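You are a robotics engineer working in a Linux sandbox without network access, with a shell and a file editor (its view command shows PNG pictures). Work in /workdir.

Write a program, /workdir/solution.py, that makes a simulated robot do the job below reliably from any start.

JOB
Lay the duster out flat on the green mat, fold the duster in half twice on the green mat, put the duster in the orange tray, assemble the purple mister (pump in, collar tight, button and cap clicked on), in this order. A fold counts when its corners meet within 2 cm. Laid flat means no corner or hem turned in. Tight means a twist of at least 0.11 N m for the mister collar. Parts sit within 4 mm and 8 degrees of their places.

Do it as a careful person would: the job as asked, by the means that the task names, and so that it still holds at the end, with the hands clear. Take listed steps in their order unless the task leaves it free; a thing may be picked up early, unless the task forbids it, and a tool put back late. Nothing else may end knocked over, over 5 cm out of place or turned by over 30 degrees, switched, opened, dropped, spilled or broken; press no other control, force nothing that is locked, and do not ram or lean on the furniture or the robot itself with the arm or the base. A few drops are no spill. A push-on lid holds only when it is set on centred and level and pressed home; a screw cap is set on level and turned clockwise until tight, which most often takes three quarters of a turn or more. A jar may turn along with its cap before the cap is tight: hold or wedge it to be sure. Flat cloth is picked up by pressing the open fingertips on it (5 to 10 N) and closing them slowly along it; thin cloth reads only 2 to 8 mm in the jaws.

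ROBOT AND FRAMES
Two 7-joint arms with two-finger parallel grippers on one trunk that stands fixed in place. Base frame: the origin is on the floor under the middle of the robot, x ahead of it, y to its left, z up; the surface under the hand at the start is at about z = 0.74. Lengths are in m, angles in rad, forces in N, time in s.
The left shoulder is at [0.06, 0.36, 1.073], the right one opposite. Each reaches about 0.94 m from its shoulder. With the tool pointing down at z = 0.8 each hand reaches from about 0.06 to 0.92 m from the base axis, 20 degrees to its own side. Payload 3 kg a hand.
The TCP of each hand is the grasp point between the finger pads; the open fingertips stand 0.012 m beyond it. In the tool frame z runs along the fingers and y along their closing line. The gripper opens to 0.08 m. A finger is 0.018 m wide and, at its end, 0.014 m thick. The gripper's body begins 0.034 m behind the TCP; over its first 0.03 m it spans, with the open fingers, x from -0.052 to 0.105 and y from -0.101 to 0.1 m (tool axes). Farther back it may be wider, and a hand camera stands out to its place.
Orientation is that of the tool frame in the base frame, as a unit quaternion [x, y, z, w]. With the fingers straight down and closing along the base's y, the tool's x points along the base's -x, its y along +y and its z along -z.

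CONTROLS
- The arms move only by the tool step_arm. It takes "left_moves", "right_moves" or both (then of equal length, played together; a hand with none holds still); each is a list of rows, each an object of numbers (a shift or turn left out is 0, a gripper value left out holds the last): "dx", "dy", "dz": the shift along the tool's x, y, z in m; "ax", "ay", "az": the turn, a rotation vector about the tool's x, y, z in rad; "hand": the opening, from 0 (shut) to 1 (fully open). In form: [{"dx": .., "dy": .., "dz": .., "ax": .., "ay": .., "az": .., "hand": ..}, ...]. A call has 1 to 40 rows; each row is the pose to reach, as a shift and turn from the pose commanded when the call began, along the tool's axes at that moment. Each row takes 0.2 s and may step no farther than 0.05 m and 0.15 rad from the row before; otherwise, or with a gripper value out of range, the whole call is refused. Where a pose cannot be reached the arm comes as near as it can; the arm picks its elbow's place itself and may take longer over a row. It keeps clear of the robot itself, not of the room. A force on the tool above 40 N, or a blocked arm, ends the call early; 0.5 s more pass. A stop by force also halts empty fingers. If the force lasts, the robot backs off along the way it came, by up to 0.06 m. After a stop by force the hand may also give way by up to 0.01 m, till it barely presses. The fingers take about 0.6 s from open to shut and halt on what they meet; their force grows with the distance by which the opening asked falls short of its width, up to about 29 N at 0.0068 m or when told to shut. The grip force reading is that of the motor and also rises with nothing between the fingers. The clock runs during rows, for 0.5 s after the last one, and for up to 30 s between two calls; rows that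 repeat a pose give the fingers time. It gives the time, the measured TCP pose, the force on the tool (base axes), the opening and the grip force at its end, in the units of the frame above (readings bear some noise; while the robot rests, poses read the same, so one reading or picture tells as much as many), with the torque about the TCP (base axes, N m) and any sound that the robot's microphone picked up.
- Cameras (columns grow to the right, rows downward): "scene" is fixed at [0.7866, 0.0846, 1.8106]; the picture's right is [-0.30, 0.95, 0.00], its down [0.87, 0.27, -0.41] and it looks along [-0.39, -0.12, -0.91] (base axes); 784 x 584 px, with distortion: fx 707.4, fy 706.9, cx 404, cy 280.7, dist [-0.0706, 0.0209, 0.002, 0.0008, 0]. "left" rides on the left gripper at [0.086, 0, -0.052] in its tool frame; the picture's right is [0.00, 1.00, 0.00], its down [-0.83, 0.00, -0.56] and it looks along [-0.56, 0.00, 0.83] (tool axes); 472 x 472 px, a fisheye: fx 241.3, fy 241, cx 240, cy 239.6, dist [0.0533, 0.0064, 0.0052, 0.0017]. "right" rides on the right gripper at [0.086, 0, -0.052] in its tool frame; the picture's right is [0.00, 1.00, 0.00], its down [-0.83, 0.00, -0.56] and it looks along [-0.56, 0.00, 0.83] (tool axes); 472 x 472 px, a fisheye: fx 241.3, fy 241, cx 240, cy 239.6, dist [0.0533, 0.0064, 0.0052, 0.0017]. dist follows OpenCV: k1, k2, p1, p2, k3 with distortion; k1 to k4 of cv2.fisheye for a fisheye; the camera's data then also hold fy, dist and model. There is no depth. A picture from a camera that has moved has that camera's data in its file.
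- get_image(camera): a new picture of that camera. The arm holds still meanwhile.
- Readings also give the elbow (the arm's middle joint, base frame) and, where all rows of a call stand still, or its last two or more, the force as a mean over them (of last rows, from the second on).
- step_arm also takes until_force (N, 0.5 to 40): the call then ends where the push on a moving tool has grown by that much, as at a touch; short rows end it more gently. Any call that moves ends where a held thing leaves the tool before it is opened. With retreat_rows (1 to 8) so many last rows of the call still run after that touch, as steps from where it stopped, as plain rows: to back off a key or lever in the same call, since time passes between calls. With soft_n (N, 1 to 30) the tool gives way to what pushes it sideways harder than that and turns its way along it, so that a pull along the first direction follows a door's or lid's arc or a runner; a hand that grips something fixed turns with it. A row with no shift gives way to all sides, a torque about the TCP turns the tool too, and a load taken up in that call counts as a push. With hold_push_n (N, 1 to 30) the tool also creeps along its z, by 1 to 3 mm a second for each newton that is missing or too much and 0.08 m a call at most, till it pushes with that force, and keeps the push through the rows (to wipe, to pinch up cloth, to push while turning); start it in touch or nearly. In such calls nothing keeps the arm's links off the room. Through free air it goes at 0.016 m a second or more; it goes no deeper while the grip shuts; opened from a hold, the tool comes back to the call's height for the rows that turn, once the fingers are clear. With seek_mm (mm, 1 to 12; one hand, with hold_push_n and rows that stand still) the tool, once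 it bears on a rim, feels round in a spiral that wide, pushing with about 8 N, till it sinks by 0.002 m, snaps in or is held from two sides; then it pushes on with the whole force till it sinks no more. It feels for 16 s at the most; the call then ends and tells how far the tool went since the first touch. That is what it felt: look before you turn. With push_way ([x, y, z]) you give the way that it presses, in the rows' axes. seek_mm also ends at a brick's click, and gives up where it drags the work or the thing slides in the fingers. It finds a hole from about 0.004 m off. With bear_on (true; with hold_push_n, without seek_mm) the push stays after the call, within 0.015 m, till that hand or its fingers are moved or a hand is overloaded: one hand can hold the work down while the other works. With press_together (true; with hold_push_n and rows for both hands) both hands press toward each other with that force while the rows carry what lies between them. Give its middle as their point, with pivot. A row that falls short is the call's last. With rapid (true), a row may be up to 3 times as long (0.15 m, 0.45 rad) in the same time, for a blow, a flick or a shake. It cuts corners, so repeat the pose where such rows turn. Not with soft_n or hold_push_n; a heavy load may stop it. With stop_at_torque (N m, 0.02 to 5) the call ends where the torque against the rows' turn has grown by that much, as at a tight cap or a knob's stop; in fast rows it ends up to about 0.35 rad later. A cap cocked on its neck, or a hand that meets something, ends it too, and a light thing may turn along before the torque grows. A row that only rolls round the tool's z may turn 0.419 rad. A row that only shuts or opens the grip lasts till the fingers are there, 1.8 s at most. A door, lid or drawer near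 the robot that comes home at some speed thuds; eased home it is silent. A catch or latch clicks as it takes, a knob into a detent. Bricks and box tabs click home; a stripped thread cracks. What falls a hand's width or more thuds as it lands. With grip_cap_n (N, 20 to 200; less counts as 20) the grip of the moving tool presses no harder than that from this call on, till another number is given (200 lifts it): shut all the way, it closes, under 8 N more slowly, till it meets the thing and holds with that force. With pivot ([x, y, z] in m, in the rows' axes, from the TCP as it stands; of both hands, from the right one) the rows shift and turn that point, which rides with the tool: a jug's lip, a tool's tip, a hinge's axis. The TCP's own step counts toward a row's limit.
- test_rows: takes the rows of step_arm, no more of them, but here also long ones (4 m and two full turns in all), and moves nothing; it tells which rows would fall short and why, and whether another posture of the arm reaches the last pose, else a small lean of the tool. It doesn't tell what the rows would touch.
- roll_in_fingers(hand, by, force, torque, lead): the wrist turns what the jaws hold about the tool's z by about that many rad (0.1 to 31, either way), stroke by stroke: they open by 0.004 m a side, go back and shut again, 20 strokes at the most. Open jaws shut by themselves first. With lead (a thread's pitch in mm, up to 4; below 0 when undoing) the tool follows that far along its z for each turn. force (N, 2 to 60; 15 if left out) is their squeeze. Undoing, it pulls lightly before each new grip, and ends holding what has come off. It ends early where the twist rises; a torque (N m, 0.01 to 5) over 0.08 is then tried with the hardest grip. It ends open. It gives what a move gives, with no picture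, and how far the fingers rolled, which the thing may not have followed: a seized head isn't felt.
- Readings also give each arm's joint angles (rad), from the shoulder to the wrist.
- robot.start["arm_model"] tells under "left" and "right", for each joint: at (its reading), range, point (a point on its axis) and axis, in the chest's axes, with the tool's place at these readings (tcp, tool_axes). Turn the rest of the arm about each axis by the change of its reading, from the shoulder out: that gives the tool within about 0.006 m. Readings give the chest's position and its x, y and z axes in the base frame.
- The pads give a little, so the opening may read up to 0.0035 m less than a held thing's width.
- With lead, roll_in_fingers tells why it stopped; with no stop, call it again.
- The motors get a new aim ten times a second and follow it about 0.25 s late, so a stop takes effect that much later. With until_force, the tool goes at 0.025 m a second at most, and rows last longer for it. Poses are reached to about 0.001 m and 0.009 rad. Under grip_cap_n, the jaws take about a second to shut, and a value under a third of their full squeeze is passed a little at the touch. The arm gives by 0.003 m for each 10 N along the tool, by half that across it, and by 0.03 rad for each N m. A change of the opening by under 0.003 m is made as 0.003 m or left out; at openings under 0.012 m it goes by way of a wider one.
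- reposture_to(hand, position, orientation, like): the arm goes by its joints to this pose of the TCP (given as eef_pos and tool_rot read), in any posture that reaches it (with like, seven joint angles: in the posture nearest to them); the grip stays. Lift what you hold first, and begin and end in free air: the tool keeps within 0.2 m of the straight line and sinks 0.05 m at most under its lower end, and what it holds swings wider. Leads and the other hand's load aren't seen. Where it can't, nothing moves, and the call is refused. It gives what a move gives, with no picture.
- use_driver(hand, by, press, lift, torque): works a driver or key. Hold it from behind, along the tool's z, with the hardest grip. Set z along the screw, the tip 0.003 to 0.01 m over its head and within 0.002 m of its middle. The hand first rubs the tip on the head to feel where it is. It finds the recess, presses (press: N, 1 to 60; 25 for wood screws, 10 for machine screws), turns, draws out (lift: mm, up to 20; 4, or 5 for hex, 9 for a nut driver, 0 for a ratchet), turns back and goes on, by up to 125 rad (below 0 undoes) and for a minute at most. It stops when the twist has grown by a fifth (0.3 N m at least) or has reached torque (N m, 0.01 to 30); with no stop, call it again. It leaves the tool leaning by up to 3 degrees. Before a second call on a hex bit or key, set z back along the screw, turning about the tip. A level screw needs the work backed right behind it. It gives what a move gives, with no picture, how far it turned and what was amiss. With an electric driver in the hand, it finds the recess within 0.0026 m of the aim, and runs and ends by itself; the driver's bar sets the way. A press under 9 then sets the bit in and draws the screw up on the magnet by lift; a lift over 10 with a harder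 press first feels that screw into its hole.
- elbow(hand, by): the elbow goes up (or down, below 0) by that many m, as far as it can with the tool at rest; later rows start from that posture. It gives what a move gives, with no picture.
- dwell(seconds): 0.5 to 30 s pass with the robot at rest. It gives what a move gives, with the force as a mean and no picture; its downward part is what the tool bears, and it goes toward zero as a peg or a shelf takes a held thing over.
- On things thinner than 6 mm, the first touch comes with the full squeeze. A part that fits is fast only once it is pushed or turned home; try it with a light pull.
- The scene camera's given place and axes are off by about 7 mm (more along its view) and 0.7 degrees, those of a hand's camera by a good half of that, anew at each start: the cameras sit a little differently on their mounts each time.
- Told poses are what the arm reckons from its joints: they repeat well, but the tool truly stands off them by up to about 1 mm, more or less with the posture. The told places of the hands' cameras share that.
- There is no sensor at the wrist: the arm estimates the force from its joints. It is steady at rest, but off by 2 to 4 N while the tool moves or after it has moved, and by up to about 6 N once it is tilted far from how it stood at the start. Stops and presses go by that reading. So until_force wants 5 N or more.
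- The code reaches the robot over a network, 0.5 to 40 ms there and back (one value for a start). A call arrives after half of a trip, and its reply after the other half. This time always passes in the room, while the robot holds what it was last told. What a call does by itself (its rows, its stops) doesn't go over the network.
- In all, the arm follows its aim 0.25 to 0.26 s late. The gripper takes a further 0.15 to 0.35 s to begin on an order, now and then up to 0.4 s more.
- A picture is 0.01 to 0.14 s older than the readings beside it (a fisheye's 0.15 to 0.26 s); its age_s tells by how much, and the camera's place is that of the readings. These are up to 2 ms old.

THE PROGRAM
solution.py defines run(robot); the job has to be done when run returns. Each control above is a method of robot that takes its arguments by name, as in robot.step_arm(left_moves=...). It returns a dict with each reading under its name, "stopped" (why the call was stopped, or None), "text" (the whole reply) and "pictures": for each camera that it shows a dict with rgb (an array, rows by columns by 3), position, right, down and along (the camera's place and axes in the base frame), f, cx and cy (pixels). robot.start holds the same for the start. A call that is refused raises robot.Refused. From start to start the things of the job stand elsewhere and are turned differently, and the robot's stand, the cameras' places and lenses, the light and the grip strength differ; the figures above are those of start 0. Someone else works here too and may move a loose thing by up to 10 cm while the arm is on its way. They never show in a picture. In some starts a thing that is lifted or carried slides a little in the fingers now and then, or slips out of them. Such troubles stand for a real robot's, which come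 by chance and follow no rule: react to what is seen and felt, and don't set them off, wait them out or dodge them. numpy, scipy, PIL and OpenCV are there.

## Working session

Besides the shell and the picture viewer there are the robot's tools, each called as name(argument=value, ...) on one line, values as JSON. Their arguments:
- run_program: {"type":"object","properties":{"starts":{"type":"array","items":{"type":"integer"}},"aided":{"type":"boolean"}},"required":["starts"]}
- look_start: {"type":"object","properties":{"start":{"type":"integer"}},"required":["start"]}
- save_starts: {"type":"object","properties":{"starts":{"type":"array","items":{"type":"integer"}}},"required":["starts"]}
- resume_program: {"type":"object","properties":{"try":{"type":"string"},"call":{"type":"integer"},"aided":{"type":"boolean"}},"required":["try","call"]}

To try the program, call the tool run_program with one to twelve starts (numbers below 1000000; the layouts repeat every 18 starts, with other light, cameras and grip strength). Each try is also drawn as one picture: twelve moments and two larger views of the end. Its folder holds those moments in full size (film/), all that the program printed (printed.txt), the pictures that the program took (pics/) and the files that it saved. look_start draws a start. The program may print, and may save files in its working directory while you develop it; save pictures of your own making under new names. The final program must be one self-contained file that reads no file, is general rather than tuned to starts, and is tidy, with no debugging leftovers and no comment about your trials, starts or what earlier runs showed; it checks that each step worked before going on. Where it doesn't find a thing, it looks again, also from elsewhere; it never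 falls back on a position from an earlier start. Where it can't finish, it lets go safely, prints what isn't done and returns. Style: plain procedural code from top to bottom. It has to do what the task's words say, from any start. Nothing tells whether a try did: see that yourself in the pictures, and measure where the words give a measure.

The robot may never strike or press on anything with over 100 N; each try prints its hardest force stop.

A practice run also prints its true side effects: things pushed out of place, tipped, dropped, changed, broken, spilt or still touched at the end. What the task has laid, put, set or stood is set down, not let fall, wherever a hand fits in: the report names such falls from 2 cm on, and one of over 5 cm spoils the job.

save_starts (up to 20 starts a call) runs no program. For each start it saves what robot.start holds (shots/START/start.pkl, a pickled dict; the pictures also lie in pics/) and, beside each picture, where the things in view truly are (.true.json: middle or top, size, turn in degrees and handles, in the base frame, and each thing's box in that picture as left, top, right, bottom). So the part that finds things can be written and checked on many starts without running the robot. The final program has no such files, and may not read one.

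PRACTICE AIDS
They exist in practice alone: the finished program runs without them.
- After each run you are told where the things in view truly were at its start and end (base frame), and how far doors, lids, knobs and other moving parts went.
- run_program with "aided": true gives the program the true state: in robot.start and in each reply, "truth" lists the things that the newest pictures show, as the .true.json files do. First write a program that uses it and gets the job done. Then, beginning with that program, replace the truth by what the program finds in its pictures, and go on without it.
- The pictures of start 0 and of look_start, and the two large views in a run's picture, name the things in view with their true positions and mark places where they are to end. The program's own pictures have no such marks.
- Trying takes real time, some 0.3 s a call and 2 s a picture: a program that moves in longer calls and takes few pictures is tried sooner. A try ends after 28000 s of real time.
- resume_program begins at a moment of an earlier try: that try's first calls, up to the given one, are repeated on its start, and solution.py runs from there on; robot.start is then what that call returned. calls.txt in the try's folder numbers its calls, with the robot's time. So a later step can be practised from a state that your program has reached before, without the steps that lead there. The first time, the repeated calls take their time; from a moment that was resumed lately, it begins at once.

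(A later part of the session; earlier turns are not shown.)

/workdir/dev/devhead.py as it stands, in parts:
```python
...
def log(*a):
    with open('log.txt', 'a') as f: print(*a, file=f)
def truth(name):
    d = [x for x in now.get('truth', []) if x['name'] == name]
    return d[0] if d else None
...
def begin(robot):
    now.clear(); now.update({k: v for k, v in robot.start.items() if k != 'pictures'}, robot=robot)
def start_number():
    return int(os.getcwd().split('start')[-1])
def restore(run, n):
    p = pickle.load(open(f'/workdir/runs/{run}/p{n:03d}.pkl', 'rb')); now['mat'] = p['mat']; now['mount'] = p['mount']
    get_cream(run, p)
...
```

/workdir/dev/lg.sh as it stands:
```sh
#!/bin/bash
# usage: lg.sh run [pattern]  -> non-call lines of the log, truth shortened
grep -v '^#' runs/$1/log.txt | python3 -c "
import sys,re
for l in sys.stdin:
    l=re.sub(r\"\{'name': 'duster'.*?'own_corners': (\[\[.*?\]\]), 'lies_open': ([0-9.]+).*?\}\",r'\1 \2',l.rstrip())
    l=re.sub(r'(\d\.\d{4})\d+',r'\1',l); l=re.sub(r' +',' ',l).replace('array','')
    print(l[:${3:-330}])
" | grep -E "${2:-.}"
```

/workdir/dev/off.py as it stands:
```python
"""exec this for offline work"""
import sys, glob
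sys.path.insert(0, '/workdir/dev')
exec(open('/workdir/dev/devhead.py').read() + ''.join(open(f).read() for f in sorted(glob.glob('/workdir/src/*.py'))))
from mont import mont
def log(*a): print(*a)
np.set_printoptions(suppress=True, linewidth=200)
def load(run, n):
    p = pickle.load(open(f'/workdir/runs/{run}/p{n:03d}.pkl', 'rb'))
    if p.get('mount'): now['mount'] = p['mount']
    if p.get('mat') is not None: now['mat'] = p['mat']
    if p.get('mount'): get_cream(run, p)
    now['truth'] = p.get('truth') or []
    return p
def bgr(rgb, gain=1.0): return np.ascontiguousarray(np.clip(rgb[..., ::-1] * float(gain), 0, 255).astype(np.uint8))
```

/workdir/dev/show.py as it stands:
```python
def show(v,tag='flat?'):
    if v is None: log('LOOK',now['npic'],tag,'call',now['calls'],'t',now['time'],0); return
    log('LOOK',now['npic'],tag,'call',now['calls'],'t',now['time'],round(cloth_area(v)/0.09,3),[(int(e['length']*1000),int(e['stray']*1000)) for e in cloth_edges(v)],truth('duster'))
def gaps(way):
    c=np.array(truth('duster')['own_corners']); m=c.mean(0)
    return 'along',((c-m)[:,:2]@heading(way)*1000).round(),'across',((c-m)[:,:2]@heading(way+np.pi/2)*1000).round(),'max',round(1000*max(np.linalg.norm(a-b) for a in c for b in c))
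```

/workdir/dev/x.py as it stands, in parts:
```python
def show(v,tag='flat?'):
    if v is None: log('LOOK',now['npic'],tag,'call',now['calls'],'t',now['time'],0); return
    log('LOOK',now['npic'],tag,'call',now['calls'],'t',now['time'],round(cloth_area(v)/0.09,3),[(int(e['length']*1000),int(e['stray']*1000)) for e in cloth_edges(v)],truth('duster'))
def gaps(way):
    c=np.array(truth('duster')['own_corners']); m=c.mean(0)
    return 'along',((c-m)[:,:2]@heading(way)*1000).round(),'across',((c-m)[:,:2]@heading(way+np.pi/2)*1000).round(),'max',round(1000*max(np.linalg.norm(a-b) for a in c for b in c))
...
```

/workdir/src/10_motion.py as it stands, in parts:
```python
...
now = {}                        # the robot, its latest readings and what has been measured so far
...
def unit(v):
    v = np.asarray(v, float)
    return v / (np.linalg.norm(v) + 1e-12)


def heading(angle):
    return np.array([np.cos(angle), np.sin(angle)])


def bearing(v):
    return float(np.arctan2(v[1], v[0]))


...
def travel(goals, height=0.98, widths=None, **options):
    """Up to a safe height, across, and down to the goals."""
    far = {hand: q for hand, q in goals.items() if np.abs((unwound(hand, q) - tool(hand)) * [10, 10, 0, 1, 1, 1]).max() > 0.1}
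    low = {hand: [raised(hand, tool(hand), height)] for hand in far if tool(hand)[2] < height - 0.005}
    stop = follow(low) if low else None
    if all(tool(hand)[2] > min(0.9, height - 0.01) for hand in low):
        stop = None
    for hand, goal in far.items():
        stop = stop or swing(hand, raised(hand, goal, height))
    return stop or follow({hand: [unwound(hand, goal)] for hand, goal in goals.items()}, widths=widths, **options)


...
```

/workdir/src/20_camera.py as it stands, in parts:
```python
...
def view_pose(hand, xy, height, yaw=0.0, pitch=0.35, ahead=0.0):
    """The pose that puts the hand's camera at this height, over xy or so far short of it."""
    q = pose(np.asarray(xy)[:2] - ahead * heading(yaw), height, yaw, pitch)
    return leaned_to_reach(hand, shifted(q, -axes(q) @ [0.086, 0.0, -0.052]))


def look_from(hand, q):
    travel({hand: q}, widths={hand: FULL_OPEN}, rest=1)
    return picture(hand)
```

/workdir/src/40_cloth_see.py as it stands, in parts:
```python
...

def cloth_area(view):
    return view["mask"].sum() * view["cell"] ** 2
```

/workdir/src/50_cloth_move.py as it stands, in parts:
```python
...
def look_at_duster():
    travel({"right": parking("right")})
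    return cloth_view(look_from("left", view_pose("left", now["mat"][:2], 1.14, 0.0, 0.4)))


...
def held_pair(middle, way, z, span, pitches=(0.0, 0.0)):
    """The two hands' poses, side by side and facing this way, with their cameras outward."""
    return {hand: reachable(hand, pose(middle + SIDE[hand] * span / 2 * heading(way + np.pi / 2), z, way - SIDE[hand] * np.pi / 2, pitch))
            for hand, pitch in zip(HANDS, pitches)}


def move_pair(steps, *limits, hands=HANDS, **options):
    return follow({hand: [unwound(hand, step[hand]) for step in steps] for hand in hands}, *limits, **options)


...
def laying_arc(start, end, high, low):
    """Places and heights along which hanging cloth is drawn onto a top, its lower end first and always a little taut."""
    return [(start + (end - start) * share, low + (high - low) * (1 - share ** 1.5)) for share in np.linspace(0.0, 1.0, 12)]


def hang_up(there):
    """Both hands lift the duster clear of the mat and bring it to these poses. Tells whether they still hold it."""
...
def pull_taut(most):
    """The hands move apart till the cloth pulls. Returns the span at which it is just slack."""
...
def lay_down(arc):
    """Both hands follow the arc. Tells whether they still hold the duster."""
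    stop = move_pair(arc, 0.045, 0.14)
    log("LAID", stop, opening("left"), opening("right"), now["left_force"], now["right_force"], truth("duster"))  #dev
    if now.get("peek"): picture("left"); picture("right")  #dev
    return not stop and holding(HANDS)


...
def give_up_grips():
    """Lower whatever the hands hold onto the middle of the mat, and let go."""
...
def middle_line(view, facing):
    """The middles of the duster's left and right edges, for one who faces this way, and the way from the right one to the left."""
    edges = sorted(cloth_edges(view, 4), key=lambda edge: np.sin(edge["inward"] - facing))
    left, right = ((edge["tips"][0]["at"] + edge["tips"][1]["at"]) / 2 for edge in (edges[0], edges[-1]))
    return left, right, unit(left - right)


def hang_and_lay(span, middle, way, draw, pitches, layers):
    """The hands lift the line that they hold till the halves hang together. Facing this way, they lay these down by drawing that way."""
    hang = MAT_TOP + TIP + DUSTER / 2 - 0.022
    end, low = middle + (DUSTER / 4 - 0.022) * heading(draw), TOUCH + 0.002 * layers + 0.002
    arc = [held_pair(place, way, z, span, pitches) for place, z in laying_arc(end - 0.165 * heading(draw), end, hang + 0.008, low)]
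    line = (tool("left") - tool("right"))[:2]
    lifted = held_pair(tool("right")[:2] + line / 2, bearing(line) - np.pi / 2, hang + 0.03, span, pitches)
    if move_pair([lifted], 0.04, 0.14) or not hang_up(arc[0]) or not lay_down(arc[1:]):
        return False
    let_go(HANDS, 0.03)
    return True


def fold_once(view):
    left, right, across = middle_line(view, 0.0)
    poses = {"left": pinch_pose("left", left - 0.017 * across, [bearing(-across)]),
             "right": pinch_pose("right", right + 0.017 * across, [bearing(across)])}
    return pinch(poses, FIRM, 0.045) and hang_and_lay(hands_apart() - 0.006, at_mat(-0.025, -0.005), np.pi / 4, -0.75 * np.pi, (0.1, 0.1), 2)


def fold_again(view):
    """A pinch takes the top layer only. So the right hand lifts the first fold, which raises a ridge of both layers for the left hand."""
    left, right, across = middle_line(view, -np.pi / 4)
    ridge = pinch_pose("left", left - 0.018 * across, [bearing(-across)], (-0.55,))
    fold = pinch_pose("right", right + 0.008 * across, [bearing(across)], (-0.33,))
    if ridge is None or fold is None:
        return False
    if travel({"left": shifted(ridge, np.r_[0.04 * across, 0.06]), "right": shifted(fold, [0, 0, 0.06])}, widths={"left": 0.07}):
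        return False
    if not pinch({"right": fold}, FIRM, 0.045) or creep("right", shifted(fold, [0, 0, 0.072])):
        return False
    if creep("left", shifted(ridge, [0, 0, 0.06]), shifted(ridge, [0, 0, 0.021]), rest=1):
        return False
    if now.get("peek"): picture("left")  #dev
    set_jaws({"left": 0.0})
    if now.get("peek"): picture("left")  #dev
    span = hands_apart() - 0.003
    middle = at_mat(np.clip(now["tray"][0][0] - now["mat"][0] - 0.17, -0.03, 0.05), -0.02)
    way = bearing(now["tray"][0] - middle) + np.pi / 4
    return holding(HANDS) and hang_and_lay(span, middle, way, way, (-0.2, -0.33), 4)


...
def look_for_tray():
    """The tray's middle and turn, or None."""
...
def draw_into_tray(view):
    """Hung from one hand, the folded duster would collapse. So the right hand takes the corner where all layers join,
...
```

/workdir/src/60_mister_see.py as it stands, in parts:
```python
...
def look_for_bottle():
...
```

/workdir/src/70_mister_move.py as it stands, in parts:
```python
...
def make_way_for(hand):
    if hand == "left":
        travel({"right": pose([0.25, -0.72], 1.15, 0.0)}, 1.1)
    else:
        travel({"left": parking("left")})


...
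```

```bash
cd /workdir; grep -n -B6 -A6 -m2 'REFUSED right' runs/050_start9/log.txt | cut -c1-330 | sed -n 1,40p
```

```text
64-#59 t=74.2 (3s)  n1  R [0.6662, -0.0381, 1.2904] [2.1, 0.72, 0.24] F[-0.7, -1.8, -0.7] w0.08 J[0.3, 0.5, 0.0, 1.0, 0.8, 1.7, -1.7] 
65-#60 image right -> p014
66-#61 t=76.5 (11s) reposture_to n0 {'hand': 'right', 'position': [0.5345864654301447, -0.05881505539745362, 1.2905731121805681], 'like': [0.41709775515832004, -0.256416068132403, -0.0022089903386363213, 1.987661983638244, 0.6945363650832235, 1.0280957815169922, -1.1876186090944632], 'orientation': [-0.5814717161276782, 0.726453
67-#62 t=77.2 (3s)  n1  R [0.5346, -0.059, 1.2906] [1.35, 0.73, -0.16] F[-0.1, -1.4, -0.7] w0.08 J[0.4, -0.3, 0.0, 2.0, 0.7, 1.0, -1.2] 
68-#63 image right -> p015
69-HANG [0.57436455 0.11840513 1.5       ] lowest [0.55236455 0.04040513 1.284     ] grip [0.55096564 0.0399024  1.30636066] {'name': 'duster', 'centre': [0.585, 0.092, 1.417], 'corners': [[0.526, 0.118, 1.454], [0.529, 0.048, 1.303], [0.652, 0.066, 1.366], [0.627, 0.152, 1.391]], 'top_z': 1.508, 'own_corners': [[0.552, 0.043, 1
70:REFUSED right [ 0.562 -0.041  1.223  1.7    2.281  0.296] [ 0.22  0.25  0.03  2.16  2.17  2.01 -2.31] it found no way there; nothing moved
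71-NO POSTURE right [ 0.562 -0.041  1.223  1.7    2.281  0.296] [ 0.22395035  0.24963794  0.02717989  2.15612021  2.17187553  2.01492684
72- -2.31237735]
73-#64 t=79.3 (8s)  n6  R [0.5621, -0.0415, 1.223] [1.71, 2.28, 0.3] F[0.0, -2.8, 1.9] w0.08 J[0.4, 0.3, -0.2, 2.2, 2.2, 2.1, -2.3] 
74-#65 t=80.8 (7s)  n5  R [0.5503, 0.04, 1.3071] [1.71, 2.28, 0.3] F[-0.5, -3.4, 1.8] w0.08 J[0.5, 0.2, -0.1, 2.0, 2.3, 1.8, -2.2] 
75-#66 t=82.6 (6s)  n1  R [0.5504, 0.0398, 1.307] [1.71, 2.28, 0.3] F[-0.4, -3.5, 1.7] w0.0019 J[0.5, 0.2, -0.1, 2.0, 2.3, 1.8, -2.2] 
76-TAKEN 0.0029 0.0019 {'name': 'duster', 'centre': [0.586, 0.092, 1.417], 'corners': [[0.522, 0.113, 1.444], [0.557, 0.017, 1.291], [0.659, 0.075, 1.363], [0.627, 0.152, 1.39]], 'top_z': 1.508, 'own_corners': [[0.557, 0.024, 1.281], [0.541, 0.113, 1.34], [0.559, 0.121, 1.39], [0.644, 0.127, 1.338]], 'lies_open': 0.14}
--
111-#94 t=133.4 (1s)  n2  L [0.6747, 0.2668, 0.9788] [-1.58, 0.09, 0.0] F[0.8, 0.3, -0.9] w0.0301 J[0.1, 0.3, 0.0, 1.9, -0.1, 1.0, -1.3] 
112-#95 t=136.3 (3s) reposture_to n0 {'hand': 'left', 'position': [0.6833254981131418, 0.11817206093682046, 1.058614850873306], 'like': [0.32864933209416924, 0.66888465527499, -0.0004581512145872728, 1.0830814298744187, 0.1298088932616749, 1.7285221340412575, 0.3267123673573393], 'orientation': [0.0, 0.9835743474341276, -0.00719
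113-#96 t=137.2 (1s)  n2  L [0.6826, 0.1185, 1.0589] [0.0, -0.01, 0.36] F[1.4, 0.6, 0.6] w0.0798 J[0.3, 0.7, -0.0, 1.1, 0.1, 1.7, 0.3] 
114-#97 image left -> p017
115-LOOK 17 flat? call 97 t 137.2 0.759 [(226, 3), (306, 7), (221, 5), (294, 3)] {'name': 'duster', 'centre': [0.615, 0.148, 0.746], 'corners': [[0.474, 0.016, 0.744], [0.696, -0.005, 0.747], [0.709, 0.28, 0.763], [0.496, 0.304, 0.748]], 'top_z': 0.763, 'own_corners': [[0.69, -0.005, 0.752], [0.474, 0.016, 0.744], [0.496, 0.304,
116-HEM 0.293 -0.08 {'left': array([-0.093,  0.166]), 'right': array([-0.111, -0.088])}
117:REFUSED right [ 0.684  0.003  0.9    1.498 -0.1    0.007] [ 0.54  0.75  0.    1.38 -0.09  1.07 -0.91] it found no way there; nothing moved
118-NO POSTURE right [ 0.684  0.003  0.9    1.498 -0.1    0.007] [ 5.43784999e-01  7.54650362e-01  7.47961037e-04  1.37924990e+00
119- -9.35793629e-02  1.06763492e+00 -9.05725185e-01]
120-#98 t=139.2 (3s)  n6  R [0.6523, -0.0325, 0.9205] [1.33, -0.08, 0.01] F[-0.3, 0.1, -1.3] w0.0301 J[0.4, 0.6, 0.2, 1.6, -0.2, 1.0, -0.7] | right hand out of reach, approached as far as the arm can: row 6 (row 6: the arm would meet the other arm; short by 0.051 m and 0.175 rad)
121-#99 t=140.1 (2s)  n1  R [0.6522, -0.032, 0.9811] [1.32, -0.08, 0.0] F[0.3, -0.4, -0.9] w0.0301 J[0.4, 0.5, 0.2, 1.6, -0.2, 1.1, -0.7] 
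122-#100 t=142.7 (3s) reposture_to n0 {'hand': 'right', 'position': [0.4, -0.3018279390631795, 1.08], 'like': [0.17232957221124634, -0.650760370588309, -0.0029909172896446633, 2.657524194685545, -0.0019338051970059884, 1.1350400406071022, 0.17087018306076407], 'orientation': [0.0, 1.0, 0.0, 0.0]} R [0.3997, -0.302, 1.0795] [0.0,
123-#101 t=143.4 (1s)  n1  R [0.3997, -0.3016, 1.0807] [-0.0, 0.0, 0.01] F[-0.2, -0.3, -1.7] w0.0301 J[0.2, -0.6, 0.0, 2.7, 0.0, 1.1, 0.2] 
```

```bash
cd /workdir; grep -h TAUT runs/050_start*/log.txt | cut -c1-110 | head -24; grep -h -A1 -B1 -m1 TAUT runs/050_start9/log.txt | cut -c1-420
```

```text
TAUT 0.2474 0.2751 [0.6, 0.2, 0.2] [-1.3, 0.0, 0.3] 0.0026 0.0023
TAUT 0.2198 0.2747 [0.9, 0.1, -0.5] [-3.4, -1.7, -1.5] 0.0025 0.0019
TAUT 0.1999 0.2062 [0.7, -2.3, -1.0] [-2.2, 2.9, -0.3] 0.0034 0.0028
TAUT 0.1996 0.2071 [0.5, -1.1, -1.1] [-3.7, 2.1, 0.4] 0.0035 0.0034
TAUT 0.2163 0.2644 [0.4, -4.0, 1.9] [0.7, 0.8, -0.4] 0.0025 0.0019
TAUT 0.2395 0.2707 [0.2, -2.4, 0.3] [1.3, 2.0, -0.1] 0.0082 0.004
TAUT 0.2101 0.2395 [-0.3, -2.7, -1.3] [-0.3, 2.8, 1.1] 0.0095 0.002
TAUT 0.2391 0.265 [1.9, -2.6, 2.1] [-2.7, 2.1, -1.0] 0.0027 0.0027
TAUT 0.2006 0.2603 [-0.2, -4.0, -1.1] [-0.2, 2.3, -0.7] 0.0027 0.0017
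TAUT 0.2342 0.258 [0.8, -2.0, -1.5] [-0.6, 2.8, -0.2] 0.002 0.0024
TAUT 0.2446 0.2684 [2.0, -3.2, -0.6] [0.4, 1.7, 0.5] 0.0036 0.0026
TAUT 0.2491 0.2679 [1.3, -2.3, -0.1] [1.4, 0.4, 0.3] 0.0024 0.0024
TAUT 0.1992 0.241 [-0.7, -5.7, -1.3] [-0.3, 4.3, -1.6] 0.0023 0.002
TAUT 0.2159 0.2434 [0.2, -2.3, -1.0] [0.0, 0.1, -3.3] 0.0032 0.0025
TAUT 0.1993 0.2226 [-0.4, -2.6, -0.2] [-0.5, 1.6, -0.6] 0.0025 0.0018
TAUT 0.1987 0.2294 [-1.8, -1.2, -1.5] [1.8, 4.2, -2.7] 0.0023 0.0027
TAUT 0.2013 0.225 [1.5, -0.3, -0.3] [-0.9, 1.5, -1.1] 0.0025 0.0083
TAUT 0.1986 0.2224 [0.0, -2.5, -2.6] [0.0, 0.8, -2.4] 0.0029 0.003
TAUT 0.1982 0.2035 [-1.4, -0.2, -1.5] [-0.9, 3.5, -1.9] 0.003 0.0029
TAUT 0.2 0.2269 [0.4, -3.3, -1.6] [1.5, 2.2, -1.7] 0.0025 0.003
TAUT 0.1995 0.2285 [-0.3, -3.0, -1.3] [0.2, 0.5, 1.2] 0.0023 0.002
TAUT 0.2417 0.269 [0.8, -2.7, -2.1] [-1.4, 1.4, 0.0] 0.0023 0.0023
TAUT 0.2397 0.2627 [0.6, -2.0, -1.0] [-0.3, 0.4, 1.0] 0.0031 0.0027
TAUT 0.2492 0.272 [0.2, -2.9, -1.7] [-1.2, 2.4, 2.0] 0.0023 0.0027
#84 t=117.4 (8s)  n7 {'until_force': 5} L [0.4251, 0.2709, 1.0005] [-1.57, 0.1, 0.0] F[0.5, -2.2, 0.0] w0.0027 J[0.2, -0.4, 0.0, 2.7, -0.1, 0.9, -1.2] R [0.4249, 0.0077, 1.0009] [1.57, -0.09, -0.0] F[-0.1, 2.7, -0.6] w0.0019 J[0.5, 0.0, 0.3, 2.2, -0.1, 1.0, -0.7] | stopped in row 7 (left hand): the force on the tool changed by as much as was asked; the commanded pose now lies on the row's line, as far along as the to
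TAUT 0.2331 0.2632 [0.5, -2.2, 0.0] [-0.1, 2.7, -0.6] 0.0027 0.0019
#85 t=120.3 (16s)  n12  L [0.7141, 0.267, 0.8014] [-1.57, 0.1, -0.0] F[0.2, -2.7, 0.0] w0.0027 J[0.2, 0.7, -0.0, 1.7, -0.1, 0.7, -1.3] R [0.7138, 0.007, 0.801] [1.57, -0.1, 0.0] F[-0.2, 1.7, -1.2] w0.0019 J[0.4, 1.0, 0.2, 1.2, -0.3, 1.0, -0.9] 
```

```bash
cd /workdir; python3 - <<'E'
import re
p='src/10_motion.py'; s=open(p).read()
s=s.replace('''    far = {hand: q for hand, q in goals.items() if np.abs(''','''    far = {hand: q for hand, q in sorted(goals.items()) if np.abs(''')
open(p,'w').write(s)
p='src/50_cloth_move.py'; s=open(p).read()
s=s.replace('''    left, right = ((edge["tips"][0]["at"] + edge["tips"][1]["at"]) / 2 for edge in (edges[0], edges[-1]))
    return left, right, unit(left - right)
''','''    left, right = (edge_middle(edge) for edge in (edges[0], edges[-1]))
    return left, right, unit(left - right)
''')
s=s.replace('''    if move_pair([lifted], 0.04, 0.14) or not hang_up(arc[0]) or not lay_down(arc[1:]):
        return False
''','''    if move_pair([lifted], 0.04, 0.14):
        return False
    span = pull_taut(span + 0.022) + 0.003
    arc = [held_pair(place, way, z, span, pitches) for place, z in laying_arc(end - 0.165 * heading(draw), end, hang + 0.008, low)]
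    if not hang_up(arc[0]) or not lay_down(arc[1:]):
        return False
''')
s=s.replace('''    arc = [held_pair(place, way, z, span, pitches) for place, z in laying_arc(end - 0.165 * heading(draw), end, hang + 0.008, low)]
    line = (tool''','''    line = (tool''')
s=s.replace('right + 0.008 * across','right + 0.012 * across')
open(p,'w').write(s)
p='src/40_cloth_see.py'; s=open(p).read()
s=s.replace('''def cloth_area(view):''','''def edge_middle(edge):
    """The point of the outline halfway between the edge's tips."""
    first, second = (tip["at"] for tip in edge["tips"])
    line = edge["tips"][0]["edge"]
    return line[np.argmin(np.abs((line - (first + second) / 2) @ (second - first)))]


def cloth_area(view):''')
open(p,'w').write(s)
E
cat > dev/e31.py <<'E'
def run(robot):
    begin(robot); restore('050_start%d'%start_number(),12)
    make_way_for('right')
    now['tray']=look_for_tray(); now['bottle']=look_for_bottle()
    v=look_at_duster(); show(v)
    if cloth_area(v)>0.06:
        if not fold_once(v):
            log('RESULT MISS fold1'); give_up_grips(); show(look_at_duster()); return
        v=look_at_duster(); show(v,'fold1'); c=np.array(truth('duster')['own_corners'])
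        d=np.linalg.norm(c[:,None]-c,axis=2)+np.eye(4)
        log('RESULT fold1',now['npic'],'call',now['calls'],(d.min(1)*1000).round(),*gaps(np.pi/4))
    if cloth_area(v)>0.035:
        if not fold_again(v):
            log('RESULT MISS fold2'); give_up_grips(); show(look_at_duster()); return
        v=look_at_duster(); show(v,'fold2')
        log('RESULT fold2',now['npic'],'call',now['calls'],*gaps(bearing(now['tray'][0]-now['mat'][:2])+np.pi/4))
    now['peek']=1
    if not draw_into_tray(v): log('RESULT MISS carry')
    t=truth('duster tray')['top']
    p=look_from('right',view_pose('right',t,1.0,0.0,0.4,0.03)); log('RESULT tray',now['npic'],*gaps(0),truth('duster'))
E
cat dev/show.py dev/mh.py dev/e31.py > dev/x.py; python3 dev/build.py dev/x.py; grep -h 'RESULT flat' runs/050_start*/log.txt; grep -l 'RESULT flat' runs/050_start*/log.txt
```

```text
built 1857 lines
RESULT flat 23 call 176 t 263.6
RESULT flat 24 call 218 t 298.3
RESULT flat 29 call 269 t 404.3
RESULT flat 26 call 242 t 351.9
RESULT flat 40 call 433 t 667.0
RESULT flat 31 call 311 t 476.1
RESULT flat 21 call 153 t 227.1
runs/050_start14/log.txt
runs/050_start15/log.txt
runs/050_start20/log.txt
runs/050_start31/log.txt
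runs/050_start4/log.txt
runs/050_start6/log.txt
runs/050_start9/log.txt
```

resume_program(try="050_start9", call=153, aided=true)

```text
start 9: the program ran to its end; ended at 351 s after 83 calls; force stops 0; side effects: ms bottle tipped; picture: runs/051_start9/film.png
truly, at the start (base frame, m): duster middle [0.632, 0.084, 0.76], its own corners [[0.596, 0.028, 0.744], [0.551, 0.072, 0.774], [0.686, 0.109, 0.744], [0.741, 0.04, 0.744]], 24% lying open; green mat top [0.625, 0.118, 0.743], turned 90.0 degrees; duster tray top [0.766, -0.209, 0.744], turned -81.0 degrees; mister pump middle [0.559, -0.285, 0.817], turned -90.0 degrees; mister collar middle [0.422, -0.099, 0.752], turned 136.0 degrees; spray button middle [0.459, -0.221, 0.756], turned 178.0 degrees; mister cap middle [0.508, -0.305, 0.762], turned -110.0 degrees; salt pot middle [0.555, -0.375, 0.767], turned 90.0 degrees; turmeric pot middle [0.475, -0.375, 0.767], turned 90.0 degrees; coriander pot middle [0.635, -0.375, 0.767], turned 90.0 degrees; pepper pot middle [0.555, -0.457, 0.767], turned 90.0 degrees; cardamom pot middle [0.475, -0.457, 0.767], turned 90.0 degrees; mister bottle middle [0.54, -0.138, 0.81], turned -90.0 degrees; chilli pot middle [0.635, -0.457, 0.767], turned 90.0 degrees; mister board middle [0.525, -0.2, 0.786], turned -90.0 degrees; cumin pot middle [0.715, -0.375, 0.767], turned 90.0 degrees
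truly, at the end (base frame, m): duster middle [0.772, -0.154, 0.758], its own corners [[0.664, -0.074, 0.744], [0.807, -0.266, 0.749], [0.718, -0.172, 0.745], [0.661, -0.073, 0.747]], 37% lying open; green mat top [0.625, 0.118, 0.743], turned 90.0 degrees; duster tray top [0.771, -0.211, 0.744], turned -82.0 degrees; mister pump middle [0.582, -0.312, 0.817], turned 160.0 degrees; mister collar middle [0.422, -0.099, 0.752], turned 136.0 degrees; spray button middle [0.475, -0.161, 0.748], turned -114.0 degrees; mister cap middle [0.599, -0.359, 0.754], turned 143.0 degrees; orange tray middle [0.771, -0.211, 0.757], turned -82.0 degrees; spice spoon middle [0.786, -0.38, 0.779], turned -90.0 degrees; cumin pot middle [0.715, -0.375, 0.767], turned 90.0 degrees; mister bottle middle [0.599, -0.276, 0.774], turned -115.0 degrees; spoon rest middle [0.785, -0.415, 0.753], turned -90.0 degrees; spice spoon middle [0.786, -0.45, 0.779], turned -90.0 degrees; coriander pot middle [0.636, -0.376, 0.767], turned 90.0 degrees; mister board middle [0.562, -0.225, 0.786], turned -100.0 degrees; salt pot middle [0.555, -0.375, 0.767], turned 90.0 degrees
truly, parts that move: brown carton back bottom flap turns from 90 (shut) to 0 (open) degrees: 0 at the start, 0 to 0 on the way, 0 at the end; brown carton right bottom flap turns from 90 (shut) to 0 (open) degrees: -0 at the start, -0 to -0 on the way, -0 at the end; brown carton back wall turns from 90 (shut) to 0 (open) degrees: 178 at the start, 178 to 178 on the way, 178 at the end; brown carton right wall turns from 90 (shut) to 0 (open) degrees: 2 at the start, 2 to 2 on the way, 2 at the end; brown carton front bottom flap turns from 90 (shut) to 0 (open) degrees: 0 at the start, 0 to 0 on the way, 0 at the end; brown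 carton left bottom flap turns from 90 (shut) to 0 (open) degrees: 0 at the start, 0 to 0 on the way, 0 at the end; brown carton back top flap turns from 90 (shut) to 0 (open) degrees: 0 at the start, 0 to 0 on the way, 0 at the end; brown carton right top flap turns from 90 (shut) to 0 (open) degrees: -0 at the start, -0 to -0 on the way, -0 at the end
```

resume_program(try="050_start14", call=176, aided=true)

```text
start 14: the program ran to its end; ended at 286 s after 29 calls; force stops 0; side effects: none; picture: runs/052_start14/film.png
truly, at the start (base frame, m): duster middle [0.725, 0.136, 0.764], its own corners [[0.666, 0.111, 0.747], [0.678, 0.19, 0.758], [0.837, 0.152, 0.744], [0.772, 0.101, 0.745]], 22% lying open; green mat top [0.675, 0.118, 0.743], turned 90.0 degrees; duster tray top [0.789, -0.217, 0.744], turned -90.0 degrees; mister pump middle [0.609, -0.285, 0.817], turned -90.0 degrees; mister collar middle [0.458, -0.26, 0.752], turned -27.0 degrees; spray button middle [0.569, -0.3, 0.756], turned -96.0 degrees; mister cap middle [0.53, -0.181, 0.762], turned -118.0 degrees; turmeric pot middle [0.525, -0.375, 0.767], turned 90.0 degrees; mister bottle middle [0.59, -0.138, 0.81], turned -90.0 degrees; salt pot middle [0.605, -0.375, 0.767], turned 90.0 degrees; mister board middle [0.575, -0.2, 0.786], turned -90.0 degrees; cardamom pot middle [0.525, -0.457, 0.767], turned 90.0 degrees; coriander pot middle [0.685, -0.375, 0.767], turned 90.0 degrees; pepper pot middle [0.605, -0.457, 0.767], turned 90.0 degrees; blue tape gun middle [0.669, 0.383, 0.769], turned 0.0 degrees; chilli pot middle [0.685, -0.457, 0.767], turned 90.0 degrees
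truly, at the end (base frame, m): duster middle [0.643, 0.176, 0.746], its own corners [[0.578, 0.036, 0.744], [0.552, 0.321, 0.756], [0.746, 0.333, 0.741], [0.794, 0.045, 0.749]], 75% lying open; green mat top [0.675, 0.118, 0.743], turned 90.0 degrees; duster tray top [0.789, -0.217, 0.744], turned -90.0 degrees; mister pump middle [0.609, -0.285, 0.817], turned -90.0 degrees; mister collar middle [0.458, -0.26, 0.752], turned -27.0 degrees; spray button middle [0.569, -0.3, 0.756], turned -96.0 degrees; mister cap middle [0.53, -0.181, 0.762], turned -118.0 degrees; turmeric pot middle [0.525, -0.375, 0.767], turned 90.0 degrees; cardamom pot middle [0.525, -0.457, 0.767], turned 90.0 degrees; mister bottle middle [0.59, -0.138, 0.81], turned -90.0 degrees; salt pot middle [0.605, -0.375, 0.767], turned 90.0 degrees; mister board middle [0.575, -0.2, 0.786], turned -90.0 degrees; blue tape gun middle [0.669, 0.383, 0.769], turned 0.0 degrees; pepper pot middle [0.605, -0.457, 0.767], turned 90.0 degrees; coriander pot middle [0.685, -0.375, 0.767], turned 90.0 degrees
truly, parts that move: brown carton back bottom flap turns from 90 (shut) to 0 (open) degrees: 0 at the start, 0 to 0 on the way, 0 at the end; brown carton right bottom flap turns from 90 (shut) to 0 (open) degrees: -0 at the start, -0 to -0 on the way, -0 at the end; brown carton back wall turns from 90 (shut) to 0 (open) degrees: 178 at the start, 178 to 178 on the way, 178 at the end; brown carton right wall turns from 90 (shut) to 0 (open) degrees: 2 at the start, 2 to 2 on the way, 2 at the end; brown carton front bottom flap turns from 90 (shut) to 0 (open) degrees: 0 at the start, 0 to 0 on the way, 0 at the end; brown carton left bottom flap turns from 90 (shut) to 0 (open) degrees: 0 at the start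, 0 to 0 on the way, 0 at the end; brown carton right top flap turns from 90 (shut) to 0 (open) degrees: -0 at the start, -0 to -0 on the way, -0 at the end; brown carton back top flap turns from 90 (shut) to 0 (open) degrees: 0 at the start, 0 to 0 on the way, 0 at the end
```

```bash
cd /workdir; ls -lt --time-style=full-iso runs | head -4; for d in runs/05[12]_*; do echo $d; stat -c '%w %y' $d/log.txt; done
```

```text
total 488
drwxr-xr-x 4 agent agent 4096 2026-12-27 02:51:42.466854529 +0000 052_start14
drwxr-xr-x 4 agent agent 4096 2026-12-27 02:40:08.378825254 +0000 051_start9
drwxr-xr-x 4 agent agent 4096 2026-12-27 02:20:21.202775181 +0000 050_start4
runs/051_start9
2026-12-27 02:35:36.541723543 +0000 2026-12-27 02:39:42.907227207 +0000
runs/052_start14
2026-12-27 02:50:40.015977467 +0000 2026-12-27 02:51:19.546853563 +0000
```

```bash
cd /workdir; bash dev/lg.sh 051_start9 . 230; bash dev/lg.sh 052_start14 . 230; tail -n 22 runs/052_start14/log.txt | grep '^#' | cut -c1-330
```

```text
TRAYBOX 1 [ 0.7646 -0.2090] [0.2059 0.2097 0.2059 0.2097] {'name': 'duster tray', 'top': [0.766, -0.209, 0.744], 'size': [0.196, 0.196], 'yaw': -81.0}
FOUND bottle [ 0.5408 -0.1372 0.874 0.0264 -0.0088 0.9996] [0.94] [0.93]
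LOOK 4 flat? call 16 t 250.1 0.977 [(304, 4), (303, 2), (295, 8), (296, 16)] [[0.758, -0.018, 0.744], [0.462, -0.014, 0.744], [0.466, 0.276, 0.744], [0.756, 0.279, 0.749]] 0.96
PINCH -0.002 [('left', 0.757, 0.0026, 6.3), ('right', 0.7574, 0.0024, 2.2)]
TAUT 0.2597 0.2723 [-0.3, -2.9, -0.3] [1.2, 2.8, -1.8] 0.0026 0.0024
READY None 0.0026 0.0024 [[0.79, 0.094, 0.745], [0.789, 0.093, 0.748], [0.578, 0.298, 0.746], [0.583, 0.305, 0.745]] 0.1
LAID None 0.0026 0.0024 [1.5, 0.2, 1.0] [-1.1, 0.7, -1.4] [[0.761, 0.068, 0.748], [0.759, 0.062, 0.748], [0.55, 0.274, 0.744], [0.551, 0.275, 0.749]] 0.49
LOOK 5 fold1 call 37 t 285.7 0.52 [(305, 3), (154, 3), (306, 3), (152, 3)] [[0.761, 0.067, 0.748], [0.759, 0.062, 0.748], [0.55, 0.273, 0.744], [0.551, 0.273, 0.749]] 0.51
RESULT fold1 5 call 37 [5. 5. 5. 5.] along [ 3. -2. -1. -0.] across [-147. -149. 148. 147.] max 297
PINCH -0.002 [('right', 0.7591, 0.0045, 6.1)]
TAUT 0.1297 0.1358 [-1.3, -1.7, 0.1] [0.7, 1.5, -0.5] 0.0026 0.0019
READY None 0.0026 0.0019 [[0.519, 0.199, 0.755], [0.546, 0.044, 0.749], [0.508, 0.1, 0.745], [0.515, 0.195, 0.754]] 0.15
LAID None 0.0026 0.0019 [-0.1, 1.9, 1.1] [-1.1, -0.6, -2.1] [[0.556, 0.19, 0.744], [0.547, 0.046, 0.745], [0.503, 0.093, 0.745], [0.551, 0.189, 0.749]] 0.29
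LOOK 6 fold2 call 62 t 326.0 0.344 [(259, 70), (155, 2), (138, 17), (88, 13)] [[0.556, 0.19, 0.744], [0.547, 0.046, 0.746], [0.503, 0.093, 0.745], [0.551, 0.189, 0.749]] 0.32
RESULT fold2 6 call 62 along [ -7. 38. -20. -11.] across [ 62. -75. -47. 60.] max 144
PINCH -0.002 [('right', 0.7592, 0.0042, 6.9)]
DRAWN 8 None 0.0022 [[0.546, 0.17, 0.744], [0.576, -0.07, 0.776], [0.534, 0.006, 0.744], [0.543, 0.169, 0.75]] 0.36
DRAWN 9 None 0.0022 [[0.582, 0.021, 0.744], [0.716, -0.184, 0.774], [0.66, -0.097, 0.745], [0.58, 0.019, 0.749]] 0.36
RESULT tray 10 along [-48. 95. 5. -51.] across [ 72. -120. -26. 73.] max 242 [[0.664, -0.074, 0.744], [0.807, -0.266, 0.749], [0.718, -0.172, 0.745], [0.661, -0.073, 0.747]] 0.37
TRAYBOX 1 [ 0.7901 -0.2195] [0.208 0.212 0.208 0.212] {'name': 'duster tray', 'top': [0.789, -0.217, 0.744], 'size': [0.196, 0.196], 'yaw': -90.0}
FOUND bottle [ 0.5913 -0.1389 0.8757 0.0179 -0.0125 0.9998] [0.95] [0.94]
LOOK 4 flat? call 16 t 273.6 0.756 [(218, 1), (295, 11), (207, 9), (298, 20)] [[0.578, 0.036, 0.744], [0.552, 0.321, 0.756], [0.746, 0.333, 0.741], [0.794, 0.045, 0.749]] 0.75
MISS no pinch pose {'left': None, 'right': ([ 0.6870, 0.0475, 0.757 , 1.7396, -0.0985,
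 -0.0168])}
RESULT MISS fold1
LOOK 5 flat? call 29 t 286.2 0.756 [(218, 2), (293, 10), (226, 15), (308, 17)] [[0.578, 0.036, 0.744], [0.552, 0.321, 0.756], [0.746, 0.333, 0.741], [0.794, 0.045, 0.749]] 0.75
#13 t=269.5 (1s)  n1  R [0.3998, -0.303, 1.0798] [0.0, -0.0, 0.01] F[1.6, -0.1, -0.6] w0.08 J[0.2, -0.6, 0.0, 2.7, 0.0, 1.1, 0.2] 
#14 t=272.6 (4s) reposture_to n0 {'hand': 'left', 'position': [0.7347643990126805, 0.11774270449024303, 1.058614850873306], 'like': [0.3085446984601043, 0.6958068009646464, -0.0005224107103635272, 1.05693851833161, 0.13006818363144992, 1.531251628036213, 0.2935734082068838], 'orientation': [0.0, 0.9953918517719382, -0.0404865338
#15 t=273.6 (1s)  n2  L [0.7348, 0.118, 1.0587] [0.0, -0.08, 0.18] F[0.5, 0.3, 0.8] w0.08 J[0.3, 0.7, 0.0, 1.0, 0.1, 1.5, 0.3] 
#16 image left -> p004
#17 t=274.8 (1s)  n3  L [0.7348, 0.118, 1.0585] [0.0, -0.08, 0.18] F[0.9, 0.3, 0.8] w0.08 J[0.3, 0.7, 0.0, 1.0, 0.1, 1.5, 0.3] R [0.4005, -0.3023, 1.0801] [0.0, -0.0, 0.01] F[1.2, -2.0, -1.0] w0.08 J[0.2, -0.6, 0.0, 2.7, 0.0, 1.1, 0.2] 
#18 t=275.9 (1s)  n1  L [0.7348, 0.118, 1.0586] [0.0, -0.08, 0.18] F[0.8, 0.3, 0.8] w0.0401 J[0.3, 0.7, 0.0, 1.0, 0.1, 1.5, 0.3] 
#19 t=276.8 (1s)  n2  L [0.7343, 0.1179, 1.1384] [0.0, -0.13, 0.05] F[1.6, -1.2, 0.0] w0.0401 J[0.3, 0.6, 0.0, 1.1, 0.1, 1.5, 0.3] 
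#20 t=277.9 (1s)  n1  L [0.7343, 0.1172, 1.1394] [-0.0, -0.13, 0.05] F[1.5, -0.9, 0.6] w0.0 J[0.3, 0.6, 0.0, 1.1, 0.1, 1.5, 0.3] 
#21 t=279.2 (1s)  n1  L [0.7343, 0.1172, 1.1394] [-0.0, -0.13, 0.05] F[1.6, -0.7, 0.5] w0.0401 J[0.3, 0.6, 0.0, 1.1, 0.1, 1.5, 0.3] 
#22 t=280.5 (1s)  n1  R [0.4005, -0.3024, 1.0801] [0.0, -0.0, 0.01] F[0.0, -1.4, -1.8] w0.0401 J[0.2, -0.6, 0.0, 2.7, 0.0, 1.1, 0.2] 
#23 t=281.4 (2s)  n2  R [0.4002, -0.3026, 1.1594] [0.0, -0.0, 0.0] F[1.4, -0.7, -0.5] w0.0401 J[0.2, -0.7, 0.0, 2.5, 0.0, 1.4, 0.2] 
#24 t=282.6 (1s)  n1  R [0.4, -0.3025, 1.1597] [0.0, -0.0, 0.01] F[0.8, 0.1, 0.7] w0.0 J[0.2, -0.7, 0.0, 2.5, 0.0, 1.4, 0.2] 
#25 t=283.7 (1s)  n1  R [0.4, -0.3025, 1.1597] [0.0, -0.0, 0.01] F[0.8, 0.1, 0.8] w0.0401 J[0.2, -0.7, 0.0, 2.5, 0.0, 1.4, 0.2] 
#26 t=284.4 (1s)  n1  R [0.3998, -0.3026, 1.0804] [-0.01, -0.0, 0.0] F[1.4, -1.3, -1.0] w0.0401 J[0.2, -0.7, 0.0, 2.7, 0.0, 1.1, 0.2] 
#27 t=285.3 (1s) reposture_to n0 {'hand': 'left', 'position': [0.7347643990126805, 0.11774270449024303, 1.058614850873306], 'like': [0.3083535070881114, 0.6967516780288247, -0.0005222129124566143, 1.0555281894616584, 0.1300827479974923, 1.5318199021695782, 0.2935522417394721], 'orientation': [0.0, 0.9953918517719382, -0.04048653
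#28 t=286.2 (1s)  n2  L [0.7357, 0.118, 1.057] [0.0, -0.08, 0.17] F[-0.4, -0.3, 1.1] w0.08 J[0.3, 0.7, 0.0, 1.1, 0.1, 1.5, 0.3] 
#29 image left -> p005
```

View /workdir/runs/051_start9/film.png

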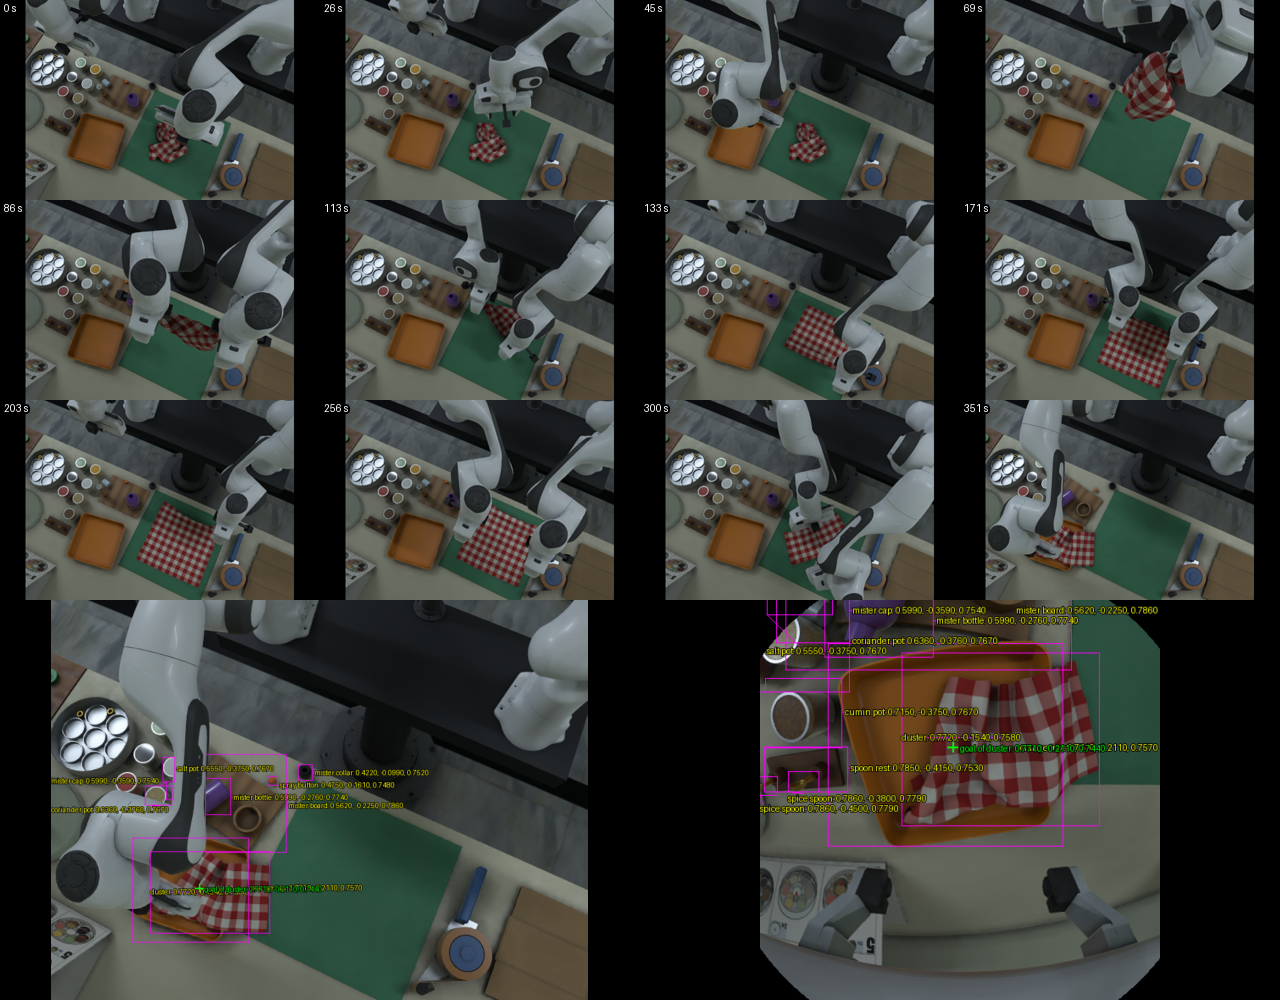

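```bash
cd /workdir; python3 dev/tops.py 3 0.9 051_start9:4,5,6; awk '/RESULT fold1/{f=1} /RESULT fold2/{f=0} f' runs/051_start9/log.txt | grep '^#' | sed -E 's/ J\[[^]]*\]//g; s/\| stops so far[^|]*//' | cut -c1-210
```

```text
#38 t=290.1 (4s) reposture_to n0 {'hand': 'left', 'position': [0.675686537754693, 0.18799570500094226, 0.98], 'like': [0.1420217642078979, 0.5672918814645292, 0.0026805966853194144, 1.4889757028989175, 0.432030
#39 t=292.5 (3s) reposture_to n0 {'hand': 'right', 'position': [0.5598049229795774, 0.07353501464138823, 0.98], 'like': [0.7121897225791476, 0.30771212787264485, 0.000850717426607353, 2.01390277590051, 0.044976
#40 t=293.9 (2s)  n2  L [0.6751, 0.1881, 0.8194] [-2.37, -0.38, 0.39] F[-0.2, 1.7, 1.1] w0.0696 R [0.5604, 0.0731, 0.8189] [0.78, 0.24, -0.23] F[-0.4, -0.3, -0.9] w0.0301 
#41 t=295.3 (2s)  n2  R [0.5593, 0.0735, 0.7983] [0.78, 0.23, -0.24] F[-1.4, 0.3, -0.2] w0.045 
#42 t=296.1 (2s)  n1  R [0.5601, 0.0742, 0.7719] [0.78, 0.23, -0.24] F[-0.2, -0.1, -0.9] w0.045 
#43 t=297.6 (4s)  n5  R [0.56, 0.0735, 0.7592] [0.78, 0.23, -0.24] F[-0.9, 0.3, 1.6] w0.045 
#44 t=299.9 (7s)  n1  R [0.5593, 0.0742, 0.7591] [0.78, 0.24, -0.23] F[-3.1, 1.3, 6.1] w0.0045 
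#45 t=301.0 (5s)  n3  R [0.5595, 0.0725, 0.8269] [0.77, 0.22, -0.23] F[0.3, 0.0, -1.7] w0.0019 
#46 t=302.5 (4s)  n5  L [0.6478, 0.1595, 0.7809] [-2.36, -0.39, 0.39] F[0.2, 2.1, 0.9] w0.0696 
#47 t=304.0 (5s)  n1  L [0.6476, 0.1593, 0.7808] [-2.36, -0.39, 0.39] F[0.2, 2.0, 0.6] w0.0026 
#48 t=305.3 (6s)  n4  L [0.6495, 0.1624, 0.9134] [-2.36, -0.14, 0.15] F[-0.5, -0.1, -0.4] w0.0026 R [0.558, 0.0705, 0.913] [0.78, 0.23, -0.23] F[0.0, -0.5, -1.9] w0.0019 
#49 t=306.6 (4s)  n4 {'until_force': 5} L [0.652, 0.1634, 0.9127] [-2.36, -0.14, 0.14] F[-1.3, -1.7, 0.1] w0.0026 R [0.5554, 0.0679, 0.9136] [0.78, 0.23, -0.23] F[0.7, 1.5, -0.5] w0.0019 | stopped in row 4 (lef
#50 t=309.0 (9s)  n9  L [0.5053, 0.1941, 0.8918] [-1.85, -0.19, 0.06] F[-0.3, -0.2, 0.8] w0.0026 R [0.468, 0.0643, 0.8904] [1.29, 0.32, -0.1] F[-0.2, 0.4, -1.1] w0.0019 
#51 t=311.7 (12s)  n11  L [0.6648, 0.1481, 0.7682] [-1.85, -0.19, 0.05] F[-0.1, 1.9, 1.1] w0.0026 R [0.6265, 0.0197, 0.7674] [1.29, 0.31, -0.09] F[-1.1, -0.6, -2.1] w0.0019 
#52 t=312.8 (4s)  n1  L [0.6647, 0.1484, 0.7674] [-1.85, -0.19, 0.05] F[0.8, 1.9, 0.0] w0.0296 R [0.6265, 0.0192, 0.7667] [1.29, 0.31, -0.09] F[-0.4, 0.9, -2.1] w0.0301 
#53 t=313.9 (3s)  n2  L [0.6642, 0.1479, 0.848] [-1.85, -0.19, 0.05] F[-0.9, 0.4, 1.2] w0.0296 R [0.6267, 0.0192, 0.8472] [1.29, 0.31, -0.09] F[-1.2, 0.2, 0.4] w0.0301 
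#54 t=315.0 (1s)  n1  L [0.6653, 0.1484, 0.8478] [-1.85, -0.19, 0.05] F[-0.8, 0.2, 0.8] w0.0 R [0.6268, 0.0192, 0.8472] [1.29, 0.31, -0.09] F[-0.8, 0.0, 0.5] w0.0 
#55 t=316.1 (1s)  n1  L [0.6653, 0.1484, 0.8479] [-1.85, -0.19, 0.05] F[-0.6, 0.3, 0.8] w0.0301 R [0.6268, 0.0192, 0.8472] [1.29, 0.31, -0.09] F[-0.9, 0.1, 0.4] w0.0301 
#56 t=317.0 (2s)  n2  R [0.6267, 0.0196, 0.9794] [1.29, 0.31, -0.09] F[-0.5, -0.5, -2.6] w0.0301 
#57 t=319.4 (3s) reposture_to n0 {'hand': 'right', 'position': [0.4, -0.3018279390631795, 1.08], 'like': [0.17262840238717783, -0.6530866560611399, -0.0030008657824033124, 2.658675325920501, -0.0020393007883236
#58 t=320.1 (1s)  n1  R [0.3999, -0.3016, 1.08] [0.0, -0.01, -0.0] F[0.6, 1.4, -1.1] w0.0301 
#59 t=321.1 (1s)  n2  L [0.6649, 0.1485, 0.9799] [-1.85, -0.19, 0.05] F[0.9, 1.5, 0.9] w0.0301 
#60 t=324.6 (3s) reposture_to n0 {'hand': 'left', 'position': [0.6833254981131418, 0.11817206093682046, 1.058614850873306], 'like': [0.3284998533262312, 0.6686782701751459, -0.0004582451673668442, 1.08345746405
#61 t=326.0 (1s)  n2  L [0.6829, 0.1184, 1.0592] [0.01, -0.02, 0.37] F[0.7, 1.1, 0.8] w0.08 
#62 image left -> p006
```

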